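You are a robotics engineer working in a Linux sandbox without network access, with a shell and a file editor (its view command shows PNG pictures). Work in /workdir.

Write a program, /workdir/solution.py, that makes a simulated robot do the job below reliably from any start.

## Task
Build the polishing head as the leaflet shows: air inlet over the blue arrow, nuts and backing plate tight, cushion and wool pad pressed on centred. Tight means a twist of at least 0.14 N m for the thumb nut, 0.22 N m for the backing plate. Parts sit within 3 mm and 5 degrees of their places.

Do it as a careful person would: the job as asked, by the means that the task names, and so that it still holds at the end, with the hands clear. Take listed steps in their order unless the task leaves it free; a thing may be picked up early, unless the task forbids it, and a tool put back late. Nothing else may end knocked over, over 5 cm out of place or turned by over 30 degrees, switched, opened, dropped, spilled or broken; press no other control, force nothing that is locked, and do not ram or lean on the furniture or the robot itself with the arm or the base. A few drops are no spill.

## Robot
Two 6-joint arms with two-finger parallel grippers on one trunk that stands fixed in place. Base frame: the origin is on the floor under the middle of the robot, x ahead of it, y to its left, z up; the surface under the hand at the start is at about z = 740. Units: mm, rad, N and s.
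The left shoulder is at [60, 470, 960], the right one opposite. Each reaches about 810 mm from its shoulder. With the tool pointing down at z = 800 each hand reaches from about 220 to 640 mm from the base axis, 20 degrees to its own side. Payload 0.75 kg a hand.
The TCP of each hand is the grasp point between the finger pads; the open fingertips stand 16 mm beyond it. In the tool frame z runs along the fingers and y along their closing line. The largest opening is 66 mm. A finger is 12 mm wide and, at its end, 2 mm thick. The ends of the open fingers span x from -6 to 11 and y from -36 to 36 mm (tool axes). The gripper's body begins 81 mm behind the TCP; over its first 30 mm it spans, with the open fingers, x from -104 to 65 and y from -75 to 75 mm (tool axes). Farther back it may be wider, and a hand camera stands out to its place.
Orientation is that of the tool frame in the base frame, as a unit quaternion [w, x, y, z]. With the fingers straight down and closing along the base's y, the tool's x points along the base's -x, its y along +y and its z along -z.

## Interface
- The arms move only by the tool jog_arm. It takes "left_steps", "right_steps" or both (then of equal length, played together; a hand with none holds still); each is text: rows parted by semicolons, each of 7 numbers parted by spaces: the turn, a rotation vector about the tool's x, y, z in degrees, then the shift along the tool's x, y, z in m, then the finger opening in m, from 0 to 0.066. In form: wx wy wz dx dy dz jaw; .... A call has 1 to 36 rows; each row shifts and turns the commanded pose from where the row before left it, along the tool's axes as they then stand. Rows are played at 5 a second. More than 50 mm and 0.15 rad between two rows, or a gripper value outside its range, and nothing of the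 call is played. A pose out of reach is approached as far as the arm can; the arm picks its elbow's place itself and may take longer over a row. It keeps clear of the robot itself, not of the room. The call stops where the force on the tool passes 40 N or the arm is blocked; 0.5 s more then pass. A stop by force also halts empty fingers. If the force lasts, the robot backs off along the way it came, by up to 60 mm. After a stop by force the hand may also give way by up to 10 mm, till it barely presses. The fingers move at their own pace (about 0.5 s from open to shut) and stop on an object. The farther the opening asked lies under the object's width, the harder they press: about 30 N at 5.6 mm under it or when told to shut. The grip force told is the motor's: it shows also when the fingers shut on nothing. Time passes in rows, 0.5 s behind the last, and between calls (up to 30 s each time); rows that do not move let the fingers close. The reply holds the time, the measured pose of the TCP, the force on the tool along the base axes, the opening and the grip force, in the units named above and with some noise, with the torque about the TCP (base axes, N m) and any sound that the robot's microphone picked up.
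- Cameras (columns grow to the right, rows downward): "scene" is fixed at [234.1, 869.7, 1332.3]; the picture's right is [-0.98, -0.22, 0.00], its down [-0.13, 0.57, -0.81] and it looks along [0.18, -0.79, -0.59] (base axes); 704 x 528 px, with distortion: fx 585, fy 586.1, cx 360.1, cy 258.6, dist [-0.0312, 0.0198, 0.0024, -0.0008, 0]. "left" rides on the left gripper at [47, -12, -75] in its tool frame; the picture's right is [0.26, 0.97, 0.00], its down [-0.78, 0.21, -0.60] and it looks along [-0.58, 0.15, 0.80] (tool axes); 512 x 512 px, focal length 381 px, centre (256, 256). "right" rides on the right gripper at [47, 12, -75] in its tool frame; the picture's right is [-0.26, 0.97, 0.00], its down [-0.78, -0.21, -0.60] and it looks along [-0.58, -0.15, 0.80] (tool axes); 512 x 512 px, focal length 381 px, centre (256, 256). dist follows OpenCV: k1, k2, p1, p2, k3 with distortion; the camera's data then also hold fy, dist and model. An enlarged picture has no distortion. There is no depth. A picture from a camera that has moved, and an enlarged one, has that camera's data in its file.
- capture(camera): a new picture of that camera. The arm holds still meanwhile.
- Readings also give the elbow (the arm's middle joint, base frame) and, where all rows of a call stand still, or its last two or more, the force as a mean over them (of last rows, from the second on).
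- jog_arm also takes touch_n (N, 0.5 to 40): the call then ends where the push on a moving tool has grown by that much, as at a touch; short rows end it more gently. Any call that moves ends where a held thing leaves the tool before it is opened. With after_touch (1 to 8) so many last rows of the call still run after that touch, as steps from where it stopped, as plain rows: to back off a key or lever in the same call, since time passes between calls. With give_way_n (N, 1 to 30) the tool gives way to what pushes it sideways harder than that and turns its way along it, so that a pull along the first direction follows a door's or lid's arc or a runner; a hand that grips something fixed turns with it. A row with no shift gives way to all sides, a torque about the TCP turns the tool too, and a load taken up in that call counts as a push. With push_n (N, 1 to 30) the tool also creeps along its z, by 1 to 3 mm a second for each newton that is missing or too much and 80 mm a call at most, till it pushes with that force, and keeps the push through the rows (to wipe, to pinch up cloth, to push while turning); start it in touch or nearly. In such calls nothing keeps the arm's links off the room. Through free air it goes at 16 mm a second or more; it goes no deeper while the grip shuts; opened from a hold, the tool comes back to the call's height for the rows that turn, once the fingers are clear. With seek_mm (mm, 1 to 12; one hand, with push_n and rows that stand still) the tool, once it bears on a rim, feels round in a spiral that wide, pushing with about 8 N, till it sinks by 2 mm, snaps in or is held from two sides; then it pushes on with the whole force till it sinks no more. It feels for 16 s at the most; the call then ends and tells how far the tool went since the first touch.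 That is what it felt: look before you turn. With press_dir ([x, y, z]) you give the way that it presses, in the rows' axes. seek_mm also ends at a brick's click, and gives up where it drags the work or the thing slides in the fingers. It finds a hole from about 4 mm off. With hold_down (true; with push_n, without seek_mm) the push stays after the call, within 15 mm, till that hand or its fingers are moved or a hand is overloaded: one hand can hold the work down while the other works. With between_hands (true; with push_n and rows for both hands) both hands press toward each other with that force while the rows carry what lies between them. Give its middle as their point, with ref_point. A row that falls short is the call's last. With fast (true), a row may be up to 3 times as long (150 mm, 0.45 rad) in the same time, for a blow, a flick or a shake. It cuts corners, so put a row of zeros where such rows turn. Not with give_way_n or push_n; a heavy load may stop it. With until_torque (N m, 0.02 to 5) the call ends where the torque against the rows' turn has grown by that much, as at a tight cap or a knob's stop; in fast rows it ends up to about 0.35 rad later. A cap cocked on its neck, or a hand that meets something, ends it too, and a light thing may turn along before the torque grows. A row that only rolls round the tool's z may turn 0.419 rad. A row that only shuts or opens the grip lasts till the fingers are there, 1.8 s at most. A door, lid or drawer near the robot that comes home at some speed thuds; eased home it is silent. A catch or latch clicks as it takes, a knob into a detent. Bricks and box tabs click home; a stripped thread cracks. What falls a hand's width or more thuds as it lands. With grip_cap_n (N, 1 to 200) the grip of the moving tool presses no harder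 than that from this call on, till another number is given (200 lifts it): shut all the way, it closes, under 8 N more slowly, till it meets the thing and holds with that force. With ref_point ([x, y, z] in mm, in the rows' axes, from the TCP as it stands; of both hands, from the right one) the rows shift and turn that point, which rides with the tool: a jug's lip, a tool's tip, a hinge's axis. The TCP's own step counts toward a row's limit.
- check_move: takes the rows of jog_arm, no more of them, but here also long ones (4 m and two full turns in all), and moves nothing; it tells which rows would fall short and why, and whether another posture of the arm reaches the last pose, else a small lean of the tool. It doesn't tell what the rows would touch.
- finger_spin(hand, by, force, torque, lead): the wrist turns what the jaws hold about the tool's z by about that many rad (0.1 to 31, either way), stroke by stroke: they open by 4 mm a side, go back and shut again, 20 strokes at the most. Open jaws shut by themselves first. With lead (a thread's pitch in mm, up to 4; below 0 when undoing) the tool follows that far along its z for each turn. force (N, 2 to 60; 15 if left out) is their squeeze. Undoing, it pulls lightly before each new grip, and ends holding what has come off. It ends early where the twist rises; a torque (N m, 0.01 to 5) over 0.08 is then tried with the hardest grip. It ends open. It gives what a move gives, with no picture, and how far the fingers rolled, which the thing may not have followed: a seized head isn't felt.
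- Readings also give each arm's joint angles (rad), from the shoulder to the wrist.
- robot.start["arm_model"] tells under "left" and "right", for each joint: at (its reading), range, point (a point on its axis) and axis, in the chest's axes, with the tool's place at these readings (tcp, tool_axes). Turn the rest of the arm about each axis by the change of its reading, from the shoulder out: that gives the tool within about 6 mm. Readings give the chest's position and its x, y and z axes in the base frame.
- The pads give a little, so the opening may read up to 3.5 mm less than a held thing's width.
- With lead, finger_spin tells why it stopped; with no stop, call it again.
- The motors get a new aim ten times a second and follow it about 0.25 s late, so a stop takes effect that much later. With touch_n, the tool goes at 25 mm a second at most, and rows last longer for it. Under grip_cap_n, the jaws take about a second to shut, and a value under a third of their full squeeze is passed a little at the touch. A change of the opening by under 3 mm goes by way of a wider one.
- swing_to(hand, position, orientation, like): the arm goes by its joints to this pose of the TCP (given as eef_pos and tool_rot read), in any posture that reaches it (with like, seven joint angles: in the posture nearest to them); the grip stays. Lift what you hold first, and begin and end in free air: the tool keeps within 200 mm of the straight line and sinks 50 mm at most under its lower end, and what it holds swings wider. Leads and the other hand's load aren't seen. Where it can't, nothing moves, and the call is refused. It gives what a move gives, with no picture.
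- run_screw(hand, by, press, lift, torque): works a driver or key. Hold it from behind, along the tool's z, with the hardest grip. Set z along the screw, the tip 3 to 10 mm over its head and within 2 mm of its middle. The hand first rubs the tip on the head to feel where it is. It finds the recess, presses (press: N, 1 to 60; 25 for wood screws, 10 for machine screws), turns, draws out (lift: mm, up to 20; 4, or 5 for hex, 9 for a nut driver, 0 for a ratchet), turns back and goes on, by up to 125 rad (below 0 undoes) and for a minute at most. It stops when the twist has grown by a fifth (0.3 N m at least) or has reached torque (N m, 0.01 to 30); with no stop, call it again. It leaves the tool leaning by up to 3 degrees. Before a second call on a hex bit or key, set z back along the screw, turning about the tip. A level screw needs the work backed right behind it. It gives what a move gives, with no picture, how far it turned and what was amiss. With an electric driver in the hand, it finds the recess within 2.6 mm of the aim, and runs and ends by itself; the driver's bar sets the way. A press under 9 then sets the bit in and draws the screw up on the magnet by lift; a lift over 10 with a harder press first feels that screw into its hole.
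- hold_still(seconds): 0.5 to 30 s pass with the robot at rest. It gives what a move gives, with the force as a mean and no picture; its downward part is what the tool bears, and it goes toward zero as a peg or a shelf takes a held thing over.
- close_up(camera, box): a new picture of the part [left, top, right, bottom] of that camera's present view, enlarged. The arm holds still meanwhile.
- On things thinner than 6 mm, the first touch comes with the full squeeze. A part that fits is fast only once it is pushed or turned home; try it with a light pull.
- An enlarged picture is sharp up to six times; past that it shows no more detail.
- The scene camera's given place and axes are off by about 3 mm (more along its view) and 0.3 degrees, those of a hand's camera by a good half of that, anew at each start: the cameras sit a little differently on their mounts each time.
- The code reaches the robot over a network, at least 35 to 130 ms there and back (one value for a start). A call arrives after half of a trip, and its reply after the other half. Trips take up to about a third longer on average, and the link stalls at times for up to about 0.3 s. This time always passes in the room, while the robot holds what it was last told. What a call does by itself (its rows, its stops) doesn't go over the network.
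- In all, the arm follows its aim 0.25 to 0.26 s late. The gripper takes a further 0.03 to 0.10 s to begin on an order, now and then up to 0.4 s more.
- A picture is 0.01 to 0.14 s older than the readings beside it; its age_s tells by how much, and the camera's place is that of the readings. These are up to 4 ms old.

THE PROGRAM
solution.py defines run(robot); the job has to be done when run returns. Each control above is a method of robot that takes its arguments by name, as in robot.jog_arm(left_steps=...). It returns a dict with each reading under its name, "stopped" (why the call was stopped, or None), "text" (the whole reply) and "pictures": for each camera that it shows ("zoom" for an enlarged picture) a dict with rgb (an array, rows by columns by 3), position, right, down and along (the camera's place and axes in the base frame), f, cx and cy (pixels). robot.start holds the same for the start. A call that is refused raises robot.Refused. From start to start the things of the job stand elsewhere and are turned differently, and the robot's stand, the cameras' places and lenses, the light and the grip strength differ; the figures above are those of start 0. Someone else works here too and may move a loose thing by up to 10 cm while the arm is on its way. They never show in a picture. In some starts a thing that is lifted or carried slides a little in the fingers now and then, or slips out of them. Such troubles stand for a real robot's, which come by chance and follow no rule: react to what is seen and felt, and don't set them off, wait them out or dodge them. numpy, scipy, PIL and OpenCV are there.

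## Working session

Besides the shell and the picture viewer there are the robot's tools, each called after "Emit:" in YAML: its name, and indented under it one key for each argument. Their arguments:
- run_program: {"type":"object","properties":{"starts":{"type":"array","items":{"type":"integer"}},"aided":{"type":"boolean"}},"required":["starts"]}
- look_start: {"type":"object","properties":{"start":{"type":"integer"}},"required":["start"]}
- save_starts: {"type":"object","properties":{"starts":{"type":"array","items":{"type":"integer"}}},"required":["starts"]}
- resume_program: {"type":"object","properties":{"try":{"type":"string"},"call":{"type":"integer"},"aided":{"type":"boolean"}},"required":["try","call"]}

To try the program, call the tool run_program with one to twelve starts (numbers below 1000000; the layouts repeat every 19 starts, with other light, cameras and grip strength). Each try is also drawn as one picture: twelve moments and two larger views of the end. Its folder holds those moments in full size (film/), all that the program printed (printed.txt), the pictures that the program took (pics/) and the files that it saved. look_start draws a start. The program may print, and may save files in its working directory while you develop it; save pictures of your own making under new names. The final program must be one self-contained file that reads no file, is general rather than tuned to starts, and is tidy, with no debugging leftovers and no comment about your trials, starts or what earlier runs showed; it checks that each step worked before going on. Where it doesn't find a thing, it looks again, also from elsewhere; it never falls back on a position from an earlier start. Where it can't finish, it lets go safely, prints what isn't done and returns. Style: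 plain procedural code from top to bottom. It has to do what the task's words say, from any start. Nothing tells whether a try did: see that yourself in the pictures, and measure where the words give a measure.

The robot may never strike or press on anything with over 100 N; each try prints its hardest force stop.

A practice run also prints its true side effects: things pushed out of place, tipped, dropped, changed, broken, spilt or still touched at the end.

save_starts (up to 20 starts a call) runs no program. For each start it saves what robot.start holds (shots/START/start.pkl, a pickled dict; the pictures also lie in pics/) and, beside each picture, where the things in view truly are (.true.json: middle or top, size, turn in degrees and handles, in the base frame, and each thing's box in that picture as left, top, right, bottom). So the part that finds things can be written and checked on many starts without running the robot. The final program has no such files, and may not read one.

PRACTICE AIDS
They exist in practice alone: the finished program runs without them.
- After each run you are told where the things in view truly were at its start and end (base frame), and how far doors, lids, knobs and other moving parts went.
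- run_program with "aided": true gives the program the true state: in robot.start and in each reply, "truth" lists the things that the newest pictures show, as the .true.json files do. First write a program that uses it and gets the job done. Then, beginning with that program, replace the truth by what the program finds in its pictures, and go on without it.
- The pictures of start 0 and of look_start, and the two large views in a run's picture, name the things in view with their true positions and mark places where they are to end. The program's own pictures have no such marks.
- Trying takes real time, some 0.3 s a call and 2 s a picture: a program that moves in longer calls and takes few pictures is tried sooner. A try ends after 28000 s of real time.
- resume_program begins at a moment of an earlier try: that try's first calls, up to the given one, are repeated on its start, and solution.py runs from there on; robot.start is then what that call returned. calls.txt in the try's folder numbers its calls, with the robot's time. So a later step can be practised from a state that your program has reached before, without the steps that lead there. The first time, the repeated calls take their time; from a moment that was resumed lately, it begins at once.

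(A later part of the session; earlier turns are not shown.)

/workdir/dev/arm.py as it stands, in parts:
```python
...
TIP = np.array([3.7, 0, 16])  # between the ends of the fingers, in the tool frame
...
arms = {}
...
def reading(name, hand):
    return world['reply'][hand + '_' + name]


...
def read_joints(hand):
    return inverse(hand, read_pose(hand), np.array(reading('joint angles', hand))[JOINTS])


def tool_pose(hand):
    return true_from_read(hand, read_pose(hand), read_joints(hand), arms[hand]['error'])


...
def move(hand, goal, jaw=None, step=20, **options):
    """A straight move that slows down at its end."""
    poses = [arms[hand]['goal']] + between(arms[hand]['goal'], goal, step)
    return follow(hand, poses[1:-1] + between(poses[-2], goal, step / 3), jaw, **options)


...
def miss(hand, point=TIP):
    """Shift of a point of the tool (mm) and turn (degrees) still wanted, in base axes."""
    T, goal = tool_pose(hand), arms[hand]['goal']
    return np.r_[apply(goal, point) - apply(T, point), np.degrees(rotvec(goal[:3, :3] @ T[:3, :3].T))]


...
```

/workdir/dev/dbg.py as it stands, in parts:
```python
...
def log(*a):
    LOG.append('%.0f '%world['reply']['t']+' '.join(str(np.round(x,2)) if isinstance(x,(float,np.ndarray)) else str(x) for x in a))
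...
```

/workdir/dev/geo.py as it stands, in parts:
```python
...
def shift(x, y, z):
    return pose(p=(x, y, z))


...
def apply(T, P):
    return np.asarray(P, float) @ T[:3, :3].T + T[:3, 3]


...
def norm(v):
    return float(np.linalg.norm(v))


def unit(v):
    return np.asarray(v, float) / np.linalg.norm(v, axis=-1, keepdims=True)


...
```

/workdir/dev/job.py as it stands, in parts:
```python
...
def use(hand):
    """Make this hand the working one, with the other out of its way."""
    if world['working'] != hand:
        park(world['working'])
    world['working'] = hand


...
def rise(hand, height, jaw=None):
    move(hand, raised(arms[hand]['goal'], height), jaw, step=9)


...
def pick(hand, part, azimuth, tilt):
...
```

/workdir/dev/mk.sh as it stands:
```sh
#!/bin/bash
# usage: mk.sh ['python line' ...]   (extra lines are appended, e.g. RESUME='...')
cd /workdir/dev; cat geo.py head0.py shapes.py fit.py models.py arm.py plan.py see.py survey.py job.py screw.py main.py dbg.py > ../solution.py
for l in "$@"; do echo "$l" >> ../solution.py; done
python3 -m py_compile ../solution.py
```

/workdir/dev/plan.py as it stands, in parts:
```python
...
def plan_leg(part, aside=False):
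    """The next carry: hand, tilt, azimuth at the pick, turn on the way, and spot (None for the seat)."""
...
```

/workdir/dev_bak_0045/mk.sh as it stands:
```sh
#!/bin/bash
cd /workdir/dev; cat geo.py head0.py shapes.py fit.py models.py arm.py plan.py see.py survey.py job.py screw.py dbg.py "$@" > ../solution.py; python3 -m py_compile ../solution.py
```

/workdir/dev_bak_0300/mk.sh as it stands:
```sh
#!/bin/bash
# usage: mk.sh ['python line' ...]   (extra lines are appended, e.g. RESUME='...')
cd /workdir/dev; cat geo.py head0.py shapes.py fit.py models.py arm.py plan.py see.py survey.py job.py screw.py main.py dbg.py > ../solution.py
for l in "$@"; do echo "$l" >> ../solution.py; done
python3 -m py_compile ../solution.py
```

```bash
cd /workdir/dev; cat job.py screw.py main.py dbg.py x2.py
```

```text
# ---------------------------------------------------------------- picking and placing

GRIP = shift(*TIP) @ shift(0, 0, -4)  # where the fingers hold a part, in the tool frame


def safe_height(kind=None):
    """Height of the fingertips at which they, and what they hold, pass over all parts."""
    return obstacles()[:, 3].max() + 25 + (KINDS[kind]['wall'][0] + 10 if kind else 0)


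def park(hand):
    side = arms[hand]['side']
    travel(hand, tool_at([270, side * 620, world['chest'][2] + 40], side * 35, 0), world['chest'][2], 66)


def use(hand):
    """Make this hand the working one, with the other out of its way."""
    if world['working'] != hand:
        park(world['working'])
    world['working'] = hand


def scenery(without):
    parts = [part for part in world['parts'] if part is not without and part['pose'] is not None]
    return [(SHAPES['flange'], world['flange'])] + shapes_of(parts, np.eye(4))


def built(without):
    """The mounting flange and the parts on it, as a group."""
    return alone('flange') + [(SHAPES[part['kind']], part['seat']) for part in world['parts']
                              if part['seated'] and part is not without]


def grips(hand, kind):
    return arms[hand]['jaw'] == 0 and abs(reading('grip_width', hand) + 1.3 - KINDS[kind]['width']) < 3


def step_to(hand, T, point):
    trim(hand, point, miss(hand, point) * [1, 1, 0.5, 1, 1, 1])
    follow(hand, [T])


def rise(hand, height, jaw=None):
    move(hand, raised(arms[hand]['goal'], height), jaw, step=9)


def reach_down(hand, goal):
    """Take the open fingers down round a part; they must not land on anything."""
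    for T in between(arms[hand]['goal'], goal, 4):
        step_to(hand, T, TIP)
        log('   reach', miss(hand), reading('force', hand))
        if miss(hand)[2] < -9 or miss(hand)[2] < -1.5 and reading('force', hand)[2] > 7:
            if T[2, 3] - miss(hand)[2] > goal[2, 3] + 5:
                raise Trouble('the fingers landed on something')
            ease_off(hand)
            return rise(hand, 1)


def see_work(hand, part, T):
    """Where the mounting flange is, seen past the part at T."""
    for reach in (4, 15):
        seen = look(hand, built(part), world['flange'], [reach, reach, 3, 0.4, 0.4, reach / 6], reach,
                    [(SHAPES[part['kind']], T)])
        if seen['score'] > 0.4:
            return seen['pose']
    raise Trouble('the work is not where it was')


def see_held(hand, part):
    """Find how the part lies in the fingers; it may have slid or turned between them."""
    kind = part['kind']
    group = [(SHAPES[kind], inv(GRIP) @ part['held'])]
    slides = [(0, 0, z, 0, pitch, 0) for z in (0, 4, 8) for pitch in range(-20, 21, 5)]
    for sigma, reach, trials, least in (([2, 2, 2, 3, 3, 3], 3, [(0,) * 6], 0.55), ([8, 2, 8, 3, 15, 4], 8, slides, 0.4)):
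        if not grips(hand, kind):
            raise Trouble('the %s is not in the fingers' % kind)
        seen = look(hand, group, tool_pose(hand) @ GRIP, sigma, reach, trials=trials)
        if seen['score'] > least:
            part['held'] = inv(tool_pose(hand)) @ seen['pose'] @ group[0][1]
            log('held', kind, seen['score'], reading('grip_width', hand), untwist(inv(tool_pose(hand) @ GRIP) @ seen['pose']))
            return
    raise Trouble('the %s lies badly in the fingers' % kind)


def see_seated(hand, part):
    """The pose of a part on the work, and how far that is from its seat (mm and degrees)."""
    W = see_work(hand, part, world['flange'] @ part['seat'])
    seen = look(hand, alone(part['kind']), W @ part['seat'], [3, 3, 5, 3, 3, 3], 5, [(s, W @ A) for s, A in built(part)])
    error = untwist(inv(W @ part['seat']) @ seen['pose'])
    log('seated', part['kind'], seen['score'], error, near_truth(part))
    if seen['score'] < 0.4:
        raise Trouble('the %s is not on its seat' % part['kind'])
    return seen['pose'], error


def draw_in(hand, part):
    """At arm's length the shoulder can't raise a heavy part, so first draw it in just over the table."""
    p, solids = part['pose'][:3, 3], in_the_way(part) * [1, 1, 1, 9]
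    excess = norm(p[:2] - arms[hand]['shoulder'][:2]) - 635
    if excess > 0:
        ways = [rot_z(outward(hand, p) + aside) @ [-excess / np.cos(np.radians(aside)), 0, 0]
                for aside in sorted(range(-60, 61, 10), key=abs)]
        way = max(ways, key=lambda way: min(distance_to(np.linspace(p + way / 2, p + way, 6), solids), 55))
        move(hand, shift(*way) @ arms[hand]['goal'], step=5)
        part['pose'] = shift(*way) @ part['pose']


def pick(hand, part, azimuth, tilt):
    kind = part['kind']
    above = over_tips(kind)
    travel(hand, raised(grasp_pose(kind, part['pose'][:3, 3], azimuth, tilt), above + 20), safe_height(), opening(kind))
    seen = look(hand, alone(kind), part['pose'], [10, 10, 1.5, 0.3, 0.3, 3], 10, scenery(part),
                [(0, 0, z, 0, 0, 0) for z in (-4, -2, 0, 2, 4)])
    log('pick', kind, seen['score'], untwist(inv(part['pose']) @ seen['pose']))
    if seen['score'] < 0.45 or norm(seen['pose'][:2, 3] - part['pose'][:2, 3]) > 9:
        part['pose'] = None
        raise Trouble('the %s is not where it was' % kind)
    part['pose'] = seen['pose']
    grasp = grasp_pose(kind, part['pose'][:3, 3], azimuth, tilt)
    move(hand, raised(grasp, above + 6), step=10)
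    settle(hand, side=1.5, height=3, turn=1.5, tries=4)
    reach_down(hand, grasp)
    settle(hand, side=1.2, height=1.2, turn=1.2, tries=4)
    log('grasp', miss(hand))
    set_jaw(hand, 0)
    log('width', reading('grip_width', hand), reading('gripper_force', hand), miss(hand))
    if not grips(hand, kind):
        raise Trouble('the fingers missed the ' + kind)
    part['held'] = inv(tool_pose(hand)) @ part['pose']
    rise(hand, 25)
    if kind == 'motor':
        draw_in(hand, part)
    see_held(hand, part)


def set_down(hand, part, T, entry, push, floor=-10):
    """Lower the held part towards the pose T until it bears or is floor mm over it; tells how far over T it is."""
    point, goal, forces = part['held'][:3, 3], T @ inv(part['held']), []
    height = entry + 12
    move(hand, raised(goal, height), step=10)
    while height > -6 - push:
        error = miss(hand, point)
        gap = height - error[2] - entry
        height -= 0.5 if 0 < gap < 3.5 and norm(error[:2]) > 0.6 else 1.5 if gap < 8 else 3
        step_to(hand, raised(goal, height), point)
        forces.append(reading('force', hand)[2])
        log('   low', height, miss(hand, point), reading('force', hand))
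        if height - miss(hand, point)[2] < floor or len(forces) > 3 and forces[-1] > np.median(forces[1:8]) + push:
            break
    log('rest', part['kind'], height - miss(hand, point)[2])
    return height - miss(hand, point)[2]


def ease_off(hand):
    """Stop pressing, and stay where the tool has come to rest."""
    arms[hand]['trim'] *= 0.5
    rise(hand, -miss(hand)[2])


def let_go(hand, part):
    """Open the fingers a little and lift them clear of the part."""
    part['held'] = None
    set_jaw(hand, KINDS[part['kind']]['width'] + 8)
    log('open', miss(hand), reading('force', hand))
    arms[hand]['trim'] = np.zeros(6)
    rise(hand, over_tips(part['kind']) + 14 + max(0, -miss(hand)[2]))


def press_on(hand, part):
    """Press on the middle of a part with the shut fingertips; tells whether it was heard to take and to hold."""
    _, turn, tilt = lean_of(hand, arms[hand]['goal'])
    top = apply(part['pose'], [0, 0, KINDS[part['kind']]['height']])
    goal, forces = tool_at(top, outward(hand, top) + turn, tilt), []
    move(hand, raised(goal, 14), 0, step=10)
    settle(hand, side=1.5, height=3, turn=2, tries=4)
    for height in np.arange(12, -24, -2.0):
        step_to(hand, raised(goal, height), TIP)
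        forces.append(reading('force', hand)[2])
        log('   press', height, miss(hand), reading('force', hand))
        if len(forces) > 3 and forces[-1] > np.median(forces[1:5]) + 14:
            break
    ease_off(hand)
    rise(hand, 25)
    return world['heard'].rfind('snap') > world['heard'].rfind('pop')


def bring_over(hand, part, T, height):
    """Carry the held part gently to this height over the pose T."""
    travel(hand, raised(T @ inv(part['held']), height), safe_height(part['kind']), pace=0.4)


def put_on_table(hand, part, T):
    bring_over(hand, part, T, 25)
    see_held(hand, part)
    set_down(hand, part, T, 0, 4)
    ease_off(hand)
    part['pose'] = T
    let_go(hand, part)


def put_on_work(hand, part):
    """Line the held part up with its seat by eye, and lower it; where it catches, try a little aside."""
    kind, entry = part['kind'], KINDS[part['kind']]['entry']
    clings = kind in ('cushion', 'pad')
    bring_over(hand, part, world['flange'] @ part['seat'], entry + 20)
    for aside in [(0, 0), (0, 0), *ring(0.9, 4)]:
        see_held(hand, part)
        W = see_work(hand, part, tool_pose(hand) @ part['held'])
        world['heard'] = ''
        rest = set_down(hand, part, shift(*aside, 0) @ W @ part['seat'], entry, 6, 1.8 if clings else -10)
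        if clings:
            break
        ease_off(hand)
        if rest < entry - 3.5:
            break
        rise(hand, entry + 20 - rest)
    else:
        raise Trouble('the %s does not go on' % kind)
    let_go(hand, part)
    part['pose'] = None
    part['pose'], error = see_seated(hand, part)
    if norm(error[:2]) > (2.2 if clings else 3.5) or abs(error[2]) > 3.5 or norm(error[3:]) > 4.5:
        raise Trouble('the %s sits badly' % kind)
    if clings and not press_on(hand, part):
        raise Trouble('the %s does not cling' % kind)
    part.update(pose=world['flange'] @ part['seat'], seated=True)


def carry(part, aside=False):
    """Take a part one leg further: to its seat, or to the table where it needs another grip or the other hand."""
    if part['pose'] is None:
        find_parts()
    if part['pose'] is None:
        raise Trouble('the %s was not found' % part['kind'])
    leg, period = plan_leg(part, aside), KINDS[part['kind']]['turn']
    log('LEG', part['kind'], leg)
    use(leg['hand'])
    pick(leg['hand'], part, leg['azimuth'], leg['tilt'])
    yaw = heading(part['pose'][:3, 0]) + leg['turn']
    if leg['spot'] is not None:
        return put_on_table(leg['hand'], part, pose(rot_z(yaw), leg['spot']))
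    turn = yaw - heading((world['flange'] @ part['seat'])[:3, 0])
    part['seat'] = part['seat'] @ pose(rot_z(period * round(turn / period) if period else turn))
    put_on_work(leg['hand'], part)


def make_room():
    """Move the parts that the head would shut in to where they are easy to reach."""
    for k, part in enumerate(world['parts']):
        if k and part['pose'] is not None and gets_shut_in(part, world['parts'][:k]):
            carry(part, aside=True)


def mount(part):
    for _ in range(4):
        carry(part)
        if part['seated']:
            return
    raise Trouble('no way was found to carry the ' + part['kind'])


def put_back(hand, part):
    """Set a held part down where it was picked up, however it lies in the fingers."""
    T = upright(part['pose'], part['pose'][2, 3])
    bring_over(hand, part, T, 35)
    set_down(hand, part, T, 18, 4)
    ease_off(hand)


def back_off():
    """After a failed step: put back what the hand still holds, and take the hand up."""
    hand = world['working']
    for _ in range(4):
        try:
            call('hold_still', seconds=1.0)
            for part in world['parts']:
                if part['held'] is not None:
                    if arms[hand]['jaw'] == 0 and reading('grip_width', hand) > 3:
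                        put_back(hand, part)
                    part.update(held=None, pose=None)
            if arms[hand]['jaw'] == 0 and reading('grip_width', hand) > 3:
                set_jaw(hand, min(66, reading('grip_width', hand) + 9))
            return rise(hand, max(0, safe_height() - apply(tool_pose(hand), TIP)[2]))
        except Trouble as trouble:
            print('While backing off:', trouble)

# ---------------------------------------------------------------- screwing
# The fingers swing round the part's upright axis, so the tool may lean where
# the arm can't reach it from straight above. A post holds what the swings need.
# free: turns that are made in long strokes; step: degrees between readings of the twist
# after them; twist: the reading that counts as tight, with room for the wrist's friction.

THREADS = {'nut': dict(pitch=1.0, free=5.4, step=10, twist=0.24), 'plate': dict(pitch=1.25, free=3.3, step=7, twist=0.34)}


def swing(post, azimuth, jaw, drop=0.0):
    n = int(abs(azimuth - post['azimuth']) / (7 - post['tilt'] / 10)) + 1
    follow(post['hand'], [grasp_pose(post['kind'], post['place'] - k * drop * UP,
                                     post['azimuth'] + k * (azimuth - post['azimuth']), post['tilt'], 4.5)
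                          for k in np.linspace(0, 1, n + 1)[1:]], jaw)
    post.update(azimuth=azimuth, place=post['place'] - drop * UP)


def take_post(part):
    """Bring the open fingers round a part on its thread."""
    hand, tilt, end, start = part['strokes'] = part['strokes'] or plan_strokes(part)
    kind = part['kind']
    log('POST', kind, hand, tilt, end, start)
    use(hand)
    travel(hand, raised(grasp_pose(kind, part['pose'][:3, 3], start, tilt, 4.5), 22), safe_height(), KINDS[kind]['width'] + 6)
    T, error = see_seated(hand, part)
    reach_down(hand, grasp_pose(kind, T[:3, 3], start, tilt, 4.5))
    return dict(hand=hand, kind=kind, tilt=tilt, start=start, end=end, azimuth=start, place=T[:3, 3], high=error[2])


def turn(post, part, degrees):
    """Turn the part on clockwise; tells the twist that the wrist then feels."""
    hand, kind = post['hand'], post['kind']
    drop = degrees / 360 * THREADS[kind]['pitch']
    swing(post, post['azimuth'] - degrees, 0, drop)
    if not grips(hand, kind):
        raise Trouble('the fingers slipped off the ' + kind)
    part.update(turns=part['turns'] + degrees / 360, seat=raised(part['seat'], -drop), pose=raised(part['pose'], -drop))
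    twist = -np.dot(reading('torque', hand), read_pose(hand)[:3, 2]) / np.cos(np.radians(post['tilt']))
    log('  turn', part['turns'], post['azimuth'], 'w', reading('grip_width', hand), 'T', twist, miss(hand), reading('force', hand), near_truth(part))
    return twist


def swing_back(post):
    swing(post, post['start'], KINDS[post['kind']]['width'] + 6)
    settle(post['hand'], side=1.5, height=1.5, turn=2, tries=3)


def run_down(part):
    """Turn the part on in long strokes till it is nearly home."""
    post, thread = take_post(part), THREADS[part['kind']]
    while part['turns'] < thread['free'] - 0.05:
        if post['azimuth'] != post['start']:
            swing_back(post)
        part['idle'].append(turn(post, part, min(post['start'] - post['end'], 360 * (thread['free'] - part['turns']))))
    let_go(post['hand'], part)


def tighten(part):
    """Turn the part on in short steps till the twist is high twice or starts to prise the fingers apart."""
    post, thread = take_post(part), THREADS[part['kind']]
    idle = np.clip(np.median(part['idle']), -0.1, 0.05)
    twists, widths = [0], []
    for _ in range(800 // thread['step']):
        if post['azimuth'] - thread['step'] < post['end']:
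            swing_back(post)
            widths = []
        twists.append(turn(post, part, thread['step']) - idle)
        widths.append(reading('grip_width', post['hand']))
        prised = widths[-1] > min(widths) + 0.5 and max(twists[-2:]) > 0.8 * thread['twist']
        if prised or min(twists[-1], max(twists[-4:-1])) > thread['twist'] or twists[-1] > thread['twist'] + 0.08:
            log('TIGHT', part['kind'], 'idle', idle, 'turns', part['turns'], np.array(twists[-6:]), prised)
            return let_go(post['hand'], part)
    raise Trouble('the %s does not get tight' % part['kind'])

# ---------------------------------------------------------------- the job

def survey():
    """Find the work, learn how each arm's readings are off, and find the parts."""
    find_flange()
    for hand in sorted(HANDS, key=lambda hand: hand != world['working']):
        calibrate(hand)
    find_parts(len(HANDS) * len(VIEWS))


def persist(action, *arguments, tries=5):
    for left in reversed(range(tries)):
        try:
            return action(*arguments)
        except Trouble as trouble:
            print('Setback:', trouble)
            log('TROUBLE', trouble)
            back_off()
            if not left:
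                raise


def run(robot):
    set_up(robot)
    parts = [dict(kind=kind, seat=seat, pose=None, held=None, seated=False, turns=0, strokes=None, idle=[])
             for kind, seat in SEATS]
    world.update(parts=parts, working='right', flange=shift(0, 0, TABLE), furniture=np.zeros((0, 4)),
                 bare=np.zeros(CELLS.shape[:2], bool))
    motor, clamp, *nuts, guard, plate, cushion, pad = parts
    steps = [('ready the %s hand' % hand, wake, hand) for hand in HANDS] + [('find the parts', survey), ('make room', make_room)]
    steps += [('put on the ' + part['kind'], mount, part) for part in (motor, clamp, *nuts)]
    steps += [('run a nut down', run_down, nut) for nut in nuts]
    steps += [('tighten a nut', tighten, nut) for nut in 2 * nuts[::-1]]
    steps += [('put on the guard', mount, guard), ('put on the plate', mount, plate),
              ('run the plate down', run_down, plate), ('tighten the plate', tighten, plate),
              ('press on the cushion', mount, cushion), ('press on the pad', mount, pad)]
    steps = resumed(robot, steps)
    try:
        while steps:
            checkpoint(steps)
            persist(*steps[0][1:])
            steps.pop(0)
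        print('The polishing head is built.')
    except Trouble as trouble:
        print('Gave up, as %s. Not done: %s.' % (trouble, ', '.join(dict.fromkeys(step[0] for step in steps))))
    try:
        final_snap()
        park(world['working'])
    except Trouble as trouble:
        print('The hand is not parked:', trouble)

# ---- dev only
import time,traceback,sys
RECORD=[]
NAMES={'air motor':'motor','clamp flange':'clamp','thumb nut':'nut','splash guard':'guard','backing plate':'plate','foam cushion':'cushion','small wool pad':'pad'}
FITS=[0]; LOG=[]; SAVE=[True]; RESUME=None; STOP_AT=None
def truth_pose(t):
    p=np.array([*t['centre'][:2],740.]); a=0
    if t['name']=='air motor': a=t['yaw']-90; p-=rot_z(a)@[8.5,0,0]
    if t['name']=='clamp flange': a=t['yaw']+90; p-=rot_z(a)@[10,0,0]
    return pose(rot_z(a),p)
def note_fit(pic,group,fit,prior,blockers):
    FITS[0]+=1; T=fit['pose']; d=untwist(inv(prior)@T)
    LOG.append('     fit %d call %d %.2f n%d %s'%(FITS[0],CALLS[0],fit['score'],fit['count'],d))
    kinds=lambda g:[(next((k for k in SHAPES if SHAPES[k] is s),'hand'),A) for s,A in g]
    RECORD.append(dict(n=FITS[0],group=kinds(group),blockers=kinds(blockers),prior=prior,fit=fit['pose'],score=fit['score'],jaw=reading('grip_width',world['working']),camera=camera_pose(world['working']),flange=world['flange'],truth=world.get('truth'),by=sys._getframe(2).f_code.co_name))
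    if SAVE[0]:
        im=(255*(pic['rgb'][:,:,::-1]/255.)**.7).astype(np.uint8).copy()
        P,D=edge_samples(group,T); ok=in_view(pic,group,T,P,blockers)
        for p in pixels(pic,apply(T,P[ok])): cv2.circle(im,(int(p[0]*16),int(p[1]*16)),14,(0,255,0),-1,cv2.LINE_AA,4)
        cv2.putText(im,'%d %.2f n%d'%(FITS[0],fit['score'],fit['count']),(4,500),0,.6,(0,255,255),2)
        cv2.imwrite('fit%03d.jpg'%FITS[0],im,[cv2.IMWRITE_JPEG_QUALITY,80])
def log(*a):
    LOG.append('%.0f '%world['reply']['t']+' '.join(str(np.round(x,2)) if isinstance(x,(float,np.ndarray)) else str(x) for x in a))
def dump():
    pickle.dump(RECORD,open('fits.pkl','wb'))
    open('log.txt','w').write('\n'.join(LOG)+'\n')
def checkpoint(steps):
    pickle.dump((arms,{k:v for k,v in world.items() if k not in('robot','reply','lenses')},{c:{k:(v if k!='rgb' else v.shape) for k,v in p.items() if k not in('features','oriented')} for c,p in world['lenses'].items()},len(steps),CALLS[0]),open('ck_%02d.pkl'%len(steps),'wb'))
    log('STEP',len(steps),steps[0][0],'calls',CALLS[0],'cpu %.0f'%time.process_time())
    if STOP_AT==len(steps): raise Trouble('dev stop')
def resumed(robot,steps):
    if not RESUME: return steps
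    a,w,l,n,CALLS[0]=pickle.load(open(RESUME,'rb')); arms.update(a); mine=world['parts']
    for p,q in zip(mine,w.pop('parts')): p.update(q)
    for p in l.values(): p['rgb']=np.zeros(p['rgb'],np.uint8)
    world.update(w); world.update(robot=robot,reply=robot.start,lenses=l)
    return steps[-n:]
_set_up=set_up
def set_up(robot):
    if RESUME: world.update(robot=robot,reply=robot.start)
    else: _set_up(robot)
CALLS=[0]
_call=call
def call(name,**a):
    r=_call(name,**a); CALLS[0]+=1
    if r.get('stopped'): log('STOPPED',name,r['stopped'][:75],'|',reading('grip_width',world['working']),apply(tool_pose(world['working']),TIP))
    for line in r['text'].split('\n'):
        if 'sound' in line.lower() or 'heard' in line.lower(): log('SOUND',line)
    if 'truth' in r: world['truth']=r['truth']
    return r
def truth(name): return [(t['centre'],{k:t[k] for k in t if k not in('name','centre','size','box','handles')}) for t in world.get('truth',[]) if NAMES.get(t['name'])==name]
def snap(name,p,half=90):
    lens=world['lenses']['scene']; C=inv(picture_pose(lens))
    z=enlarged('scene',apply(C,[np.array(p)+[x,y,z] for x in(-half,half) for y in(-half,half) for z in(0,2*half)]))
    cv2.imwrite('snap_%s.jpg'%name,(255*(z['rgb'][:,:,::-1]/255.)**.7).astype(np.uint8))
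def final_snap():
    park(world['working']); snap('end',world['flange'][:3,3],70)
def near_truth(part):
    p=(world['flange']@part['seat'])[:2,3]
    return [(t[0],t[1].get('yaw'),t[1].get('tilt')) for t in truth(part['kind']) if norm(np.array(t[0][:2])-p)<25]
_run=run
def run(robot):
    try: _run(robot)
    except Exception: LOG.append(traceback.format_exc()); raise
    finally: dump()
def run_down(part): pass
def tighten(part): pass
SEATS[-2:]=[(k,raised(T,4.9)) for k,T in SEATS[-2:]]
_find_parts=find_parts
def find_parts(*a):
    _find_parts(*a)
    for p in world['parts']:
        if p['pose'] is None: log('MISSING',p['kind'],truth(p['kind']))
_views=views
def views(rounds): return _views(1 if any(p['pose'] is not None for p in world['parts']) or world.get('found') else rounds)
_mount=mount
def mount(part):
    world['found']=True
    if part['pose'] is None and part.get('tries',0)>=2: world['gone']=True; return
    part['tries']=part.get('tries',0)+1
    if world.get('gone'):
        if part['pose'] is None: return
        leg=plan_leg(part); use(leg['hand']); log('LEG',part['kind'],leg)
        pick(leg['hand'],part,leg['azimuth'],leg['tilt']); put_on_table(leg['hand'],part,upright(part['pose'],part['pose'][2,3]))
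    else: _mount(part)
```

```bash
cd /workdir; ls runs/036_start22 | grep -v '^fit' | head -30; grep -n -v "reach\|   low" runs/036_start22/log.txt | awk '/STEP 2[0-2]/{p=1} p' | cut -c1-200 | head -90
```

```text
calls.txt
ck_01.pkl
ck_02.pkl
ck_03.pkl
ck_04.pkl
ck_05.pkl
ck_06.pkl
ck_07.pkl
ck_08.pkl
ck_09.pkl
ck_10.pkl
ck_11.pkl
ck_12.pkl
ck_13.pkl
ck_14.pkl
ck_15.pkl
ck_16.pkl
ck_17.pkl
ck_18.pkl
ck_19.pkl
ck_20.pkl
ck_21.pkl
ck_22.pkl
ck_23.pkl
ck_24.pkl
film
film.png
log.txt
pics
printed.txt
7:41 STEP 22 find the parts calls 22 cpu 1
8:     fit 1 call 27 0.66 n464 [  7.81  10.59 -13.51  -1.55  -0.18  -1.87]
9:45 mark 177.98
10:     fit 2 call 29 0.70 n469 [ 1.03  1.12 -2.58 -0.29 -0.3  -0.06]
11:47 identify flange [493.6  96.4 740. ] 0.7 -2.08
12:     fit 3 call 32 0.79 n537 [ -9.48   4.08 -14.74  -1.35   0.04   0.03]
13:     fit 4 call 34 0.70 n537 [-0.01  0.15 -0.53 -0.03 -0.02  0.02]
14:52 calib [491.8  119.77 739.82  -2.1 ] 0.08
15:     fit 5 call 37 0.73 n269 [ 1.3  -2.99  0.39  0.01 -0.41 -0.06]
16:56 calib [484.93 123.47 740.     0.02] 0.22
17:     fit 6 call 40 0.75 n385 [-0.94 -0.56 -1.2  -0.06  0.08 -0.06]
18:60 calib [484.42 122.14 740.85  -0.03] 0.24
19:     fit 7 call 43 0.70 n521 [-0.15 -0.6   0.28  0.04 -0.   -0.11]
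20:65 calib [484.73 122.2  741.    -0.04] 0.25
21:     fit 8 call 46 0.69 n413 [ 1.35  0.43  0.51 -0.01 -0.25 -0.1 ]
22:70 calib [484.83 122.67 740.48  -0.03] 0.29
23:     fit 9 call 49 0.69 n397 [-0.11 -0.1   2.18 -0.17  0.19 -0.02]
24:74 calib [485.29 123.22 740.84  -0.16] 0.55
25:     fit 10 call 52 0.71 n537 [ 0.57 -0.24  0.41 -0.03 -0.12  0.02]
26:79 calib [485.2  123.38 740.83  -0.08] 0.53
27:     fit 11 call 55 0.70 n535 [-0.02 -0.47 -0.32 -0.06  0.04 -0.05]
28:82 calib [485.15 123.28 740.95  -0.08] 0.52
29:     fit 12 call 59 0.75 n542 [  0.78   2.49 -10.22   2.02   0.18  -1.67]
30:     fit 13 call 61 0.66 n542 [ 0.67 -0.82 -0.27 -0.12 -0.06 -0.02]
31:96 calib [490.48 119.31 740.95  -0.6 ] 0.51
32:     fit 14 call 64 0.68 n525 [-0.33  1.63 -0.79 -0.14 -0.04 -0.16]
33:101 calib [487.32 121.5  741.    -0.29] 0.5
34:     fit 15 call 67 0.64 n503 [ 0.41  0.69 -0.31  0.33 -0.24  0.11]
35:105 calib [487.35 120.71 741.46  -0.27] 0.51
36:     fit 16 call 70 0.68 n527 [ 0.37  0.51  0.91 -0.02 -0.15  0.07]
37:111 calib [487.09 120.75 741.7   -0.25] 0.51
38:     fit 17 call 73 0.72 n521 [ 0.18  0.31 -0.55  0.02  0.31  0.07]
39:116 calib [487.86 119.92 741.68  -0.31] 0.51
40:     fit 18 call 76 0.73 n557 [ 0.3  -0.2  -0.66 -0.04 -0.12  0.12]
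41:121 calib [487.53 120.05 741.8   -0.28] 0.51
42:     fit 19 call 79 0.72 n527 [ 0.06 -0.17  0.01  0.04  0.11 -0.03]
43:126 calib [487.68 119.85 741.7   -0.28] 0.51
44:     fit 20 call 82 0.72 n528 [ 0.04  0.42 -0.28  0.12  0.04  0.02]
45:130 calib [487.7  119.86 741.66  -0.28] 0.5
46:     fit 21 call 87 0.70 n180 [ 1.88 -1.85  0.03 -0.1   0.02 -7.81]
47:136 mark 66.64
48:     fit 22 call 89 0.74 n216 [-0.07 -0.04 -0.13  0.18  0.03 -1.97]
49:137 identify motor [617.91  79.73 741.66] 0.74 64.67
50:     fit 23 call 91 0.20 n180 [ 0.48  2.96  0.74 -0.02  0.06 62.97]
51:138 identify clamp [399.74 361.16 741.66] 0.2 62.97
52:     fit 24 call 93 0.87 n102 [-1.05 -0.68 -0.15  0.13 -0.05  0.21]
53:140 identify nut [390.67 292.5  741.66] 0.87 0.21
54:     fit 25 call 95 0.00 n0 [0. 0. 0. 0. 0. 0.]
55:141 identify nut [291.11 -43.31 741.66] 0.0 0.0
56:     fit 26 call 97 0.88 n121 [ 0.73 -1.48 -0.79 -0.12 -0.04 12.43]
57:142 identify cushion [519.16 -65.92 741.66] 0.88 12.43
58:     fit 27 call 99 0.70 n96 [-0.66 -0.34  1.65 -0.46 -0.02 29.75]
59:143 identify pad [ 534.54 -181.12  741.66] 0.7 29.75
60:     fit 28 call 104 0.87 n101 [-2.52  0.69 -0.   -0.16 -0.09 -2.75]
61:148 identify nut [297.97 -45.94 741.66] 0.87 -2.75
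62:     fit 29 call 106 0.91 n102 [-2.64 -0.08 -0.66  0.08  0.05 10.67]
63:149 identify nut [ 455.12 -220.73  741.66] 0.91 10.67
64:     fit 30 call 111 0.71 n279 [ 2.21 -1.01 -1.52 -0.6  -0.3  62.93]
65:155 identify clamp [383.51 372.18 741.66] 0.71 62.93
66:     fit 31 call 113 0.97 n171 [ -4.51  -1.04   0.96  -0.01  -0.21 -11.07]
67:156 identify guard [743.79 379.03 741.66] 0.97 -11.07
68:     fit 32 call 115 0.74 n121 [-1.96 -0.51  0.33 -0.07 -0.16  2.51]
69:157 identify plate [607.15 281.01 741.66] 0.74 2.51
70:181 STEP 21 make room calls 131 cpu 13
71:181 shut in? clamp 0.0 0.0
72:181 shut in? nut 0.01 0.01
73:181 shut in? nut 0.0 0.0
74:181 shut in? nut 0.0 0.0
75:181 shut in? guard 1.07 1.07
76:181 shut in? plate 0.03 0.03
77:181 shut in? cushion 0.14 0.14
78:181 shut in? pad 0.01 0.01
79:181 STEP 20 put on the motor calls 131 cpu 13
80:181 LEG motor {'hand': 'left', 'tilt': np.int64(36), 'azimuth': np.int64(310), 'turn': np.int64(50), 'spot': array([380.  ,   0.  , 741.66]), 'cost': np.float64(8.161831411392892)}
81:     fit 33 call 135 0.83 n74 [ 0.81  0.09 -1.99 -0.   -0.06  0.  ]
82:192 pick motor 0.83 [ 0.81  0.09 -1.99 -0.   -0.06  0.  ]
94:202 grasp [-0.03 -0.23  1.1  -0.22 -0.34  0.01]
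95:204 width 22.0 33.5 [-0.02 -0.13  1.1  -0.25 -0.32  0.11]
96:     fit 34 call 152 0.71 n163 [ 0.48  3.37 -0.21 -0.2  -0.22 -1.  ]
97:212 held motor 0.71 22.0 [-0.84  0.44  0.75  0.   -0.24 -0.69]
98:214 STOPPED jog_arm stopped in row 7 (left hand): the arm was blocked; the commanded pose is no | 21.8 [618.57 175.89 806.42]
99:214 TROUBLE the left arm was stopped: stopped in row 7 (left hand): the arm was blocked; the commanded pose is now the measured one
126:245 rest motor 1.14
127:     fit 35 call 190 0.65 n93 [ 5.27  1.55 -0.42 -0.05 -0.01  1.8 ]
128:257 mark None
129:     fit 36 call 192 0.18 n163 [ 0.19  4.23  0.63  0.01  0.11 62.94]
130:258 identify clamp [401.12 360.16 741.66] 0.18 62.94
131:     fit 37 call 194 0.88 n101 [-1.19 -0.89  0.19  0.14 -0.08 -6.  ]
132:260 identify nut [390.6  293.41 741.66] 0.88 -6.0
133:     fit 38 call 196 0.00 n0 [0. 0. 0. 0. 0. 0.]
```

```bash
cd /workdir; grep -n -v "reach\|   low" runs/036_start37/log.txt | awk '/press on the cushion/{p=1} p' | cut -c1-200 | grep -v "   press" | head -110
```

```text
515:810 STEP 2 press on the cushion calls 667 cpu 33
516:810 LEG cushion {'hand': 'left', 'tilt': np.int64(0), 'azimuth': np.int64(310), 'turn': np.int64(20), 'spot': None, 'cost': np.float64(3.421817067636893)}
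517:     fit 95 call 670 0.84 n110 [-0.79 -0.64 -0.36 -0.01 -0.04  0.  ]
518:815 pick cushion 0.84 [-0.79 -0.64 -0.36 -0.01 -0.04  0.  ]
524:824 grasp [ 0.62 -0.47  0.75 -0.51 -0.18 -0.11]
525:825 width 50.3 22.8 [ 0.96 -0.76  1.04 -0.4  -0.48  0.14]
526:     fit 96 call 683 0.95 n98 [-0.24 -0.14 -0.11  0.34 -0.39  0.01]
527:828 held cushion 0.95 50.3 [-0.03 -0.09  0.39  0.34 -0.39  0.01]
528:     fit 97 call 686 0.93 n99 [ 0.13 -0.09  0.25  0.06  0.11  0.01]
529:835 held cushion 0.93 50.3 [ 0.05 -0.04 -0.04  0.06  0.11  0.01]
530:     fit 98 call 688 0.50 n489 [-0.21  0.6  -1.04  0.1   0.27  0.05]
536:843 SOUND heard: snap
538:843 rest cushion -0.07
539:844 open [-0.   -0.58  4.97 -0.04 -0.02 -0.03] [3.9, -2.5, 1.8]
540:     fit 99 call 699 0.53 n439 [ 0.29  0.45 -1.06  0.08  0.25  0.02]
541:     fit 100 call 701 0.86 n109 [-0.2   0.27  0.11 -0.24 -0.2   0.  ]
542:848 seated cushion 0.86 [-0.2   0.27  0.11 -0.24 -0.2   0.  ] [([490.0, 170.0, 873.0], -152.0, 0)]
552:860 STEP 1 press on the pad calls 713 cpu 35
553:860 LEG pad {'hand': 'right', 'tilt': np.int64(0), 'azimuth': np.int64(30), 'turn': np.int64(30), 'spot': array([320.  ,   0.  , 741.07]), 'cost': np.float64(6.008255856037307)}
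554:     fit 101 call 717 0.80 n96 [ 0.22 -1.14  1.32  0.01 -0.03 -0.01]
555:872 pick pad 0.8 [ 0.22 -1.14  1.32  0.01 -0.03 -0.01]
562:882 grasp [ 0.11  0.46  2.33  0.24 -0.11  0.02]
563:884 width 56.7 23.4 [ 1.   -1.28  2.31  0.14 -0.14  0.23]
564:     fit 102 call 732 0.67 n91 [-0.18  1.35 -0.43  0.29 -1.29 -0.09]
565:886 held pad 0.67 56.7 [-0.44  1.34  0.07  0.21 -1.43 -0.07]
566:897 STOPPED jog_arm stopped in row 12 (right hand): the held thing left the tool; the commanded | 0.0 [318.09  -1.66 847.46]
567:897 SOUND heard: thud, thud
568:897 TROUBLE the right arm was stopped: stopped in row 12 (right hand): the held thing left the tool; the commanded pose is now the measured one
569:     fit 103 call 744 0.83 n96 [ 1.21 -2.45 -0.35  0.04 -0.03  4.96]
570:910 identify pad [343.78  59.94 741.07] 0.83 4.96
571:910 LEG pad {'hand': 'left', 'tilt': np.int64(0), 'azimuth': np.int64(300), 'turn': np.int64(30), 'spot': None, 'cost': np.float64(3.003826485730609)}
572:     fit 104 call 748 0.82 n96 [ 1.2  -0.5   0.81 -0.01 -0.    0.  ]
573:924 pick pad 0.82 [ 1.2  -0.5   0.81 -0.01 -0.    0.  ]
580:932 grasp [ 0.18 -0.43 -0.12 -0.14  0.11 -0.12]
581:933 width 56.0 23.3 [-0.61  0.81 -0.    0.02  0.16 -0.27]
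582:     fit 105 call 761 0.81 n84 [-1.74  0.07 -0.19  0.12 -0.77  0.01]
583:936 held pad 0.81 56.0 [-1.5   0.07  0.21  0.18 -0.67  0.01]
584:     fit 106 call 764 0.75 n84 [-0.38  0.25  1.    0.22  1.43  0.01]
585:944 held pad 0.75 56.0 [-0.38  0.25  0.1   0.33  1.4   0.01]
586:     fit 107 call 766 0.51 n504 [ 1.17  0.43 -0.67  0.05 -0.19  0.01]
598:956 rest pad 1.4
599:957 open [ 0.52 -0.77  1.19 -0.27  0.21 -0.11] [-5.1, 3.5, -0.4]
600:     fit 108 call 782 0.49 n413 [ 0.23  0.34 -0.9  -0.02  0.11  0.25]
601:     fit 109 call 784 0.79 n96 [ 0.41 -0.3   0.36  2.56  0.91 -0.  ]
602:961 seated pad 0.79 [ 0.41 -0.3   0.36  2.56  0.91 -0.  ] [([491.0, 170.0, 888.0], -130.0, 180)]
614:975 TROUBLE the pad does not cling
615:977 LEG pad {'hand': 'left', 'tilt': np.int64(0), 'azimuth': np.int64(340), 'turn': np.int64(350), 'spot': None, 'cost': np.float64(3.407004602430976)}
616:     fit 110 call 804 0.79 n96 [ 0.83 -0.8   0.02  0.01  0.02 -0.  ]
617:981 pick pad 0.79 [ 0.83 -0.8   0.02  0.01  0.02 -0.  ]
624:992 grasp [-1.04  0.92 -1.79 -0.09 -0.14 -0.  ]
625:993 width 56.5 22.8 [-0.53  1.65 -1.6   0.02 -0.16 -0.01]
626:     fit 111 call 820 0.73 n84 [ 0.04 -1.51 -0.97  0.29 -1.04  0.03]
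627:996 held pad 0.73 56.5 [ 0.06 -1.21 -0.27  0.31 -0.93 -0.09]
628:     fit 112 call 823 0.71 n86 [ 0.17  0.04  0.21 -0.03  0.32  0.  ]
629:1000 held pad 0.71 56.5 [ 0.11 -0.05 -0.29 -0.03  0.32  0.  ]
630:     fit 113 call 825 0.46 n456 [ 0.7   0.66 -1.21 -0.03  0.01  0.14]
640:1010 rest pad 1.24
641:1012 open [-1.   -0.92  1.76 -0.16  0.21 -0.34] [3.0, -2.4, 1.3]
642:     fit 114 call 839 0.50 n364 [ 0.47  0.65 -0.98 -0.01  0.15  0.23]
643:     fit 115 call 841 0.78 n96 [1.21 0.3  0.12 1.46 1.48 0.01]
644:1016 seated pad 0.78 [1.21 0.3  0.12 1.46 1.48 0.01] [([492.0, 171.0, 888.0], -140.0, 180)]
656:1031 TROUBLE the pad does not cling
657:1033 LEG pad {'hand': 'left', 'tilt': np.int64(0), 'azimuth': np.int64(20), 'turn': np.int64(310), 'spot': None, 'cost': np.float64(3.6813336135572783)}
658:     fit 116 call 861 0.80 n96 [ 0.54 -0.04 -0.06  0.   -0.01 -0.01]
659:1038 pick pad 0.8 [ 0.54 -0.04 -0.06  0.   -0.01 -0.01]
666:1048 grasp [ 0.21  0.81 -0.3  -0.03 -0.25  0.24]
667:1050 width 56.4 22.7 [ 0.21  0.49  0.11 -0.14 -0.27  0.24]
668:     fit 117 call 876 0.69 n85 [ 0.11 -0.65 -1.67  0.3  -2.34  0.07]
669:1052 held pad 0.69 56.4 [-0.02 -0.18  0.92  0.24 -2.   -0.04]
670:     fit 118 call 879 0.72 n86 [ 0.1  -0.08 -0.26  0.23 -0.1   0.  ]
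671:1060 held pad 0.72 56.4 [ 0.1  -0.08 -0.56  0.23 -0.1   0.  ]
672:     fit 119 call 881 0.46 n499 [ 0.4   0.36 -1.11  0.05  0.15  0.31]
680:1068 rest pad 1.21
681:1070 open [-1.13 -1.54  2.09 -0.5   0.09 -0.03] [0.6, -0.7, 0.7]
682:     fit 120 call 893 0.47 n412 [ 0.82  0.38 -1.19 -0.05  0.18  0.26]
683:     fit 121 call 895 0.79 n96 [-0.35  1.87  0.    0.23  1.39  0.03]
684:1075 seated pad 0.79 [-0.35  1.87  0.    0.23  1.39  0.03] [([491.0, 172.0, 888.0], 171.0, 180)]
695:1088 TROUBLE the pad does not cling
696:1090 LEG pad {'hand': 'left', 'tilt': np.int64(0), 'azimuth': np.int64(30), 'turn': np.int64(300), 'spot': None, 'cost': np.float64(3.8926527281311234)}
697:     fit 122 call 914 0.81 n96 [-0.57  0.59  0.09 -0.   -0.    0.  ]
698:1095 pick pad 0.81 [-0.57  0.59  0.09 -0.   -0.    0.  ]
705:1106 grasp [-0.71 -0.88 -0.87 -0.28  0.08  0.09]
706:1108 width 56.5 23.0 [-0.41 -1.08 -0.37 -0.28  0.08 -0.02]
707:     fit 123 call 930 0.73 n86 [ 0.34  0.98 -0.55  0.29  0.46  0.  ]
708:1110 held pad 0.73 56.5 [ 0.37  1.12 -0.05  0.29  0.46  0.  ]
709:     fit 124 call 933 0.78 n86 [ 0.39  0.1  -0.02  0.85  0.46 -0.03]
710:1119 held pad 0.78 56.5 [ 0.16 -0.01 -0.61  0.82  0.35  0.08]
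711:     fit 125 call 935 0.46 n450 [ 0.91  0.27 -1.07  0.01 -0.03  0.15]
721:1128 rest pad 1.66
722:1130 open [-0.26 -0.11 -0.35 -0.14 -0.04 -0.15] [-0.7, 0.5, 1.4]
723:     fit 126 call 949 0.49 n353 [ 0.36  0.38 -1.02 -0.05  0.26  0.21]
724:     fit 127 call 951 0.77 n96 [ 0.03  0.08  0.27 -1.23  0.6  -0.  ]
725:1134 seated pad 0.77 [ 0.03  0.08  0.27 -1.23  0.6  -0.  ] [([491.0, 170.0, 888.0], 111.0, 180)]
737:1149 TROUBLE the pad does not cling
```

```bash
cd /workdir; for d in runs/02[7-9]* runs/03*; do [ -f $d/log.txt ] || continue; n=$(grep -c " width " $d/log.txt); ev=$(grep -E "left the tool|not in the fingers|thud|lies badly" $d/log.txt | sed -e 's/STOPPED jog_arm stopped in //' -e 's/the held thing left the tool; the commanded[^|]*/LEFT/' | grep -v "TROUBLE the .* arm was" | cut -c1-90 | tr '\n' ';'); echo "$(basename $d) picks $n: $ev"; done | awk -F: '{ if (length($2)>1) print; else c++ } END {print c, "clean"}'
```

```text
028_start8 picks 1: 206 row 9 (right hand): LEFT;
029_start16 picks 9: 369 row 8 (right hand): LEFT;
036_start16 picks 14: 463 TROUBLE the clamp is not in the fingers;465 row 1 (right hand): LEFT| 0.0 [324.87  -0.03 776.47];
036_start37 picks 17: 251 row 5 (left hand): LEFT| 0.1 [546.97 484.28 773.19];897 row 12 (right hand): LEFT| 0.0 [318.09  -1.66 847.46];897 SOUND heard: thud, thud;
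036_start46 picks 13: 197 TROUBLE the motor is not in the fingers;
41 clean
```

```bash
cd /workdir; sed -n 148,160p runs/036_start22/calls.txt | cut -c1-260; grep -n "calib\|friction" runs/036_start22/log.txt | head -3; grep -n "left arm\|LEG motor\|STOPPED" runs/036_start{16,35,41}/log.txt | cut -c1-240; cat tools/ev.py
```

```text
148 203.7 s jog_arm
149 205.3 s jog_arm
150 210.4 s jog_arm
151 211.5 s hold_still
152 211.6 s close_up
153 213.7 s jog_arm
154 215.3 s hold_still
155 222.3 s jog_arm
156 223.3 s jog_arm
157 224.2 s jog_arm
158 225.0 s jog_arm
159 225.8 s jog_arm
160 226.6 s jog_arm
2:16 friction [ 2.64 16.93  0.    4.16  5.86  0.  ] [-0.15  4.77  2.39  2.06 -3.51 -0.99]
5:37 friction [ 0.21 14.21  4.45  4.26  3.29  0.57] [ 2.5  13.33 -4.85 -6.3   0.18  1.17]
14:52 calib [491.8  119.77 739.82  -2.1 ] 0.08
runs/036_start16/log.txt:78:178 LEG motor {'hand': 'left', 'tilt': np.int64(20), 'azimuth': np.int64(330), 'turn': np.int64(0), 'spot': array([320.  , -60.  , 741.41]), 'cost': np.float64(7.098197741986573)}
runs/036_start16/log.txt:96:209 STOPPED jog_arm stopped in row 18 (left hand): the force on the tool passed its limit at 40 | 22.3 [591.94 201.82 858.99]
runs/036_start16/log.txt:97:209 TROUBLE the left arm was stopped: stopped in row 18 (left hand): the force on the tool passed its limit at 40 N (the readings are from after the stop); the commanded pose is now the measured one
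runs/036_start16/log.txt:139:263 LEG motor {'hand': 'left', 'tilt': np.int64(24), 'azimuth': np.int64(320), 'turn': np.int64(0), 'spot': array([320.  , -60.  , 741.41]), 'cost': np.float64(7.1277423966805316)}
runs/036_start16/log.txt:177:318 LEG motor {'hand': 'right', 'tilt': np.int64(12), 'azimuth': np.int64(30), 'turn': np.int64(40), 'spot': None, 'cost': np.float64(3.4510589805925393)}
runs/036_start16/log.txt:260:465 STOPPED jog_arm stopped in row 1 (right hand): the held thing left the tool; the commanded  | 0.0 [324.87  -0.03 776.47]
runs/036_start35/log.txt:78:172 LEG motor {'hand': 'left', 'tilt': np.int64(20), 'azimuth': np.int64(330), 'turn': np.int64(0), 'spot': array([320.  , -60.  , 741.76]), 'cost': np.float64(7.107741498882286)}
runs/036_start35/log.txt:96:202 STOPPED jog_arm stopped in row 19 (left hand): the arm was blocked; the commanded pose is n | 22.3 [584.73 194.12 858.46]
runs/036_start35/log.txt:97:202 TROUBLE the left arm was stopped: stopped in row 19 (left hand): the arm was blocked; the commanded pose is now the measured one
runs/036_start35/log.txt:141:257 LEG motor {'hand': 'left', 'tilt': np.int64(20), 'azimuth': np.int64(330), 'turn': np.int64(0), 'spot': array([320.  , -60.  , 741.76]), 'cost': np.float64(7.08353385578895)}
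runs/036_start35/log.txt:173:310 LEG motor {'hand': 'right', 'tilt': np.int64(12), 'azimuth': np.int64(30), 'turn': np.int64(40), 'spot': None, 'cost': np.float64(3.4511915470589756)}
runs/036_start41/log.txt:80:182 LEG motor {'hand': 'left', 'tilt': np.int64(36), 'azimuth': np.int64(310), 'turn': np.int64(50), 'spot': array([380.  ,   0.  , 741.36]), 'cost': np.float64(8.225908284539209)}
runs/036_start41/log.txt:98:221 STOPPED jog_arm stopped in row 7 (left hand): the arm was blocked; the commanded pose is no | 22.4 [619.57 176.79 803.84]
runs/036_start41/log.txt:99:221 TROUBLE the left arm was stopped: stopped in row 7 (left hand): the arm was blocked; the commanded pose is now the measured one
import sys,re,glob
# events of a batch: python3 tools/ev.py 034
for f in sorted(glob.glob('/workdir/runs/%s_*/log.txt'%sys.argv[1]),key=lambda f:int(re.search(r'start(\d+)',f)[1])):
    out=[]; L=open(f).read().split('\n')
    for l in L:
        if re.search('STOPPED|MISSING|heard: (?!snap)|Traceback|Error|RIGHT',l): out.append(l[:170].replace('jog_arm stopped in ',''))
        elif 'TROUBLE' in l and 'was stopped' not in l: out.append(l[:90])
        elif re.match(r'\d+ held ',l):
            v=[float(x) for x in re.search(r'\[([^\]]*)\]',l)[1].split()]
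            if max(map(abs,v[:3]))>3 or max(map(abs,v[3:5]))>4: out.append(l[:100])
    print('==',f.split('/')[-2],'t',[l.split()[0] for l in L if l[:1].isdigit()][-1],'seated',sum(' seated ' in l for l in L),'snaps',sum('snap' in l for l in L))
    for o in out[:int(sys.argv[2]) if len(sys.argv)>2 else 10]: print('   ',re.sub(' +',' ',o))
```

```bash
cd /workdir; for d in runs/03[0-6]*; do [ -f $d/log.txt ] || continue; python3 - "$d" <<'E'
import sys,re,numpy as np
L=open(sys.argv[1]+'/log.txt').read().split('\n')
p=None;out=[]
for l in L:
    m=re.search(r'identify motor \[\s*([-\d.]+)\s+([-\d.]+)',l)
    if m: p=np.array([float(m[1]),float(m[2])])
    m=re.search(r"LEG motor \{'hand': '(\w+)', 'tilt': np.int64\((\d+)\)",l)
    if m and p is not None:
        s=np.array([60,470 if m[1]=='left' else -470]); out.append('%s r%.0f t%s'%(m[1][0],np.linalg.norm(p-s),m[2]))
        m=re.search(r"array\(\[\s*([-\d.]+)\s*,\s*([-\d.]+)",l)
        if m: p=np.array([float(m[1]),float(m[2])]); out.append('->r%.0f'%np.linalg.norm(p-s))
    if 'STOPPED' in l and out and ('blocked' in l or 'limit' in l): out.append('BLOCK')
    if 'put on the clamp' in l: break
fr=[re.search(r'friction \[\s*\S+\s+(\S+)',l)[1] for l in L if 'friction [' in l]
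if out and max(float(x[2:]) if x.startswith('r') else 0 for o in out for x in [o.split()[1].replace('r','r ') if len(o.split())>1 else '']) >560: print(sys.argv[1][5:],fr,out)
E
done; grep -n "STEP 20" runs/036_start{22,35}/log.txt
```

```text
034_start19 ['14.03', '12.99'] ['l r574 t8']
034_start22 ['17.19', '11.5'] ['l r683 t36', '->r569', 'BLOCK', 'BLOCK', 'BLOCK', 'BLOCK', 'BLOCK', 'l r569 t36', '->r569']
034_start25 ['14.92', '14.54'] ['l r587 t8']
034_start27 ['14.63', '13.27'] ['r r671 t39', '->r700', 'l r389 t12']
036_start16 ['15.73', '15.76'] ['l r635 t20', '->r590', 'BLOCK', 'l r637 t24', '->r590', 'r r485 t12']
036_start22 ['16.93', '14.21'] ['l r681 t36', '->r569', 'BLOCK']
036_start35 ['14.55', '17.27'] ['l r635 t20', '->r590', 'BLOCK', 'l r635 t20', '->r590', 'r r485 t12']
036_start41 ['15.56', '12.'] ['l r682 t36', '->r569', 'BLOCK']
036_start46 ['16.63', '13.25'] ['r r672 t39', '->r700', 'r r630 t39', '->r700', 'l r389 t12']
runs/036_start22/log.txt:79:181 STEP 20 put on the motor calls 131 cpu 13
runs/036_start35/log.txt:77:172 STEP 20 put on the motor calls 129 cpu 13
```

```bash
cd /workdir/dev; cat > x3.py <<'E'
def mount(part):
    leg=plan_leg(part); hand=leg['hand']; use(hand); print(leg)
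    globals()['draw_in']=lambda *a:None
    pick(hand,part,leg['azimuth'],leg['tilt'])
    def rep(t):
        q=read_joints(hand); T=tool_pose(hand)
        print(t,'tip',apply(T,TIP).round(0),'r %.0f'%norm(T[:2,3]-arms[hand]['shoulder'][:2]),'q',np.degrees(q).round(1),'lag',(1000*(arms[hand]['aim']-q)).round(0),'F',reading('force',hand),'miss',miss(hand)[:3].round(0))
    rep('start')
    try:
        for k in range(9):
            rise(hand,12); rep('up')
        d=-unit(np.r_[tool_pose(hand)[:2,3]-arms[hand]['shoulder'][:2],0])
        for k in range(8):
            move(hand,shift(*15*d)@arms[hand]['goal'],step=9); rep('in')
    except Trouble as t: print(t); rep('stop')
    raise SystemExit
E
./mk.sh "$(cat x3.py)" "RESUME='/workdir/runs/036_start35/ck_20.pkl'"
```

```text
(no output)
```

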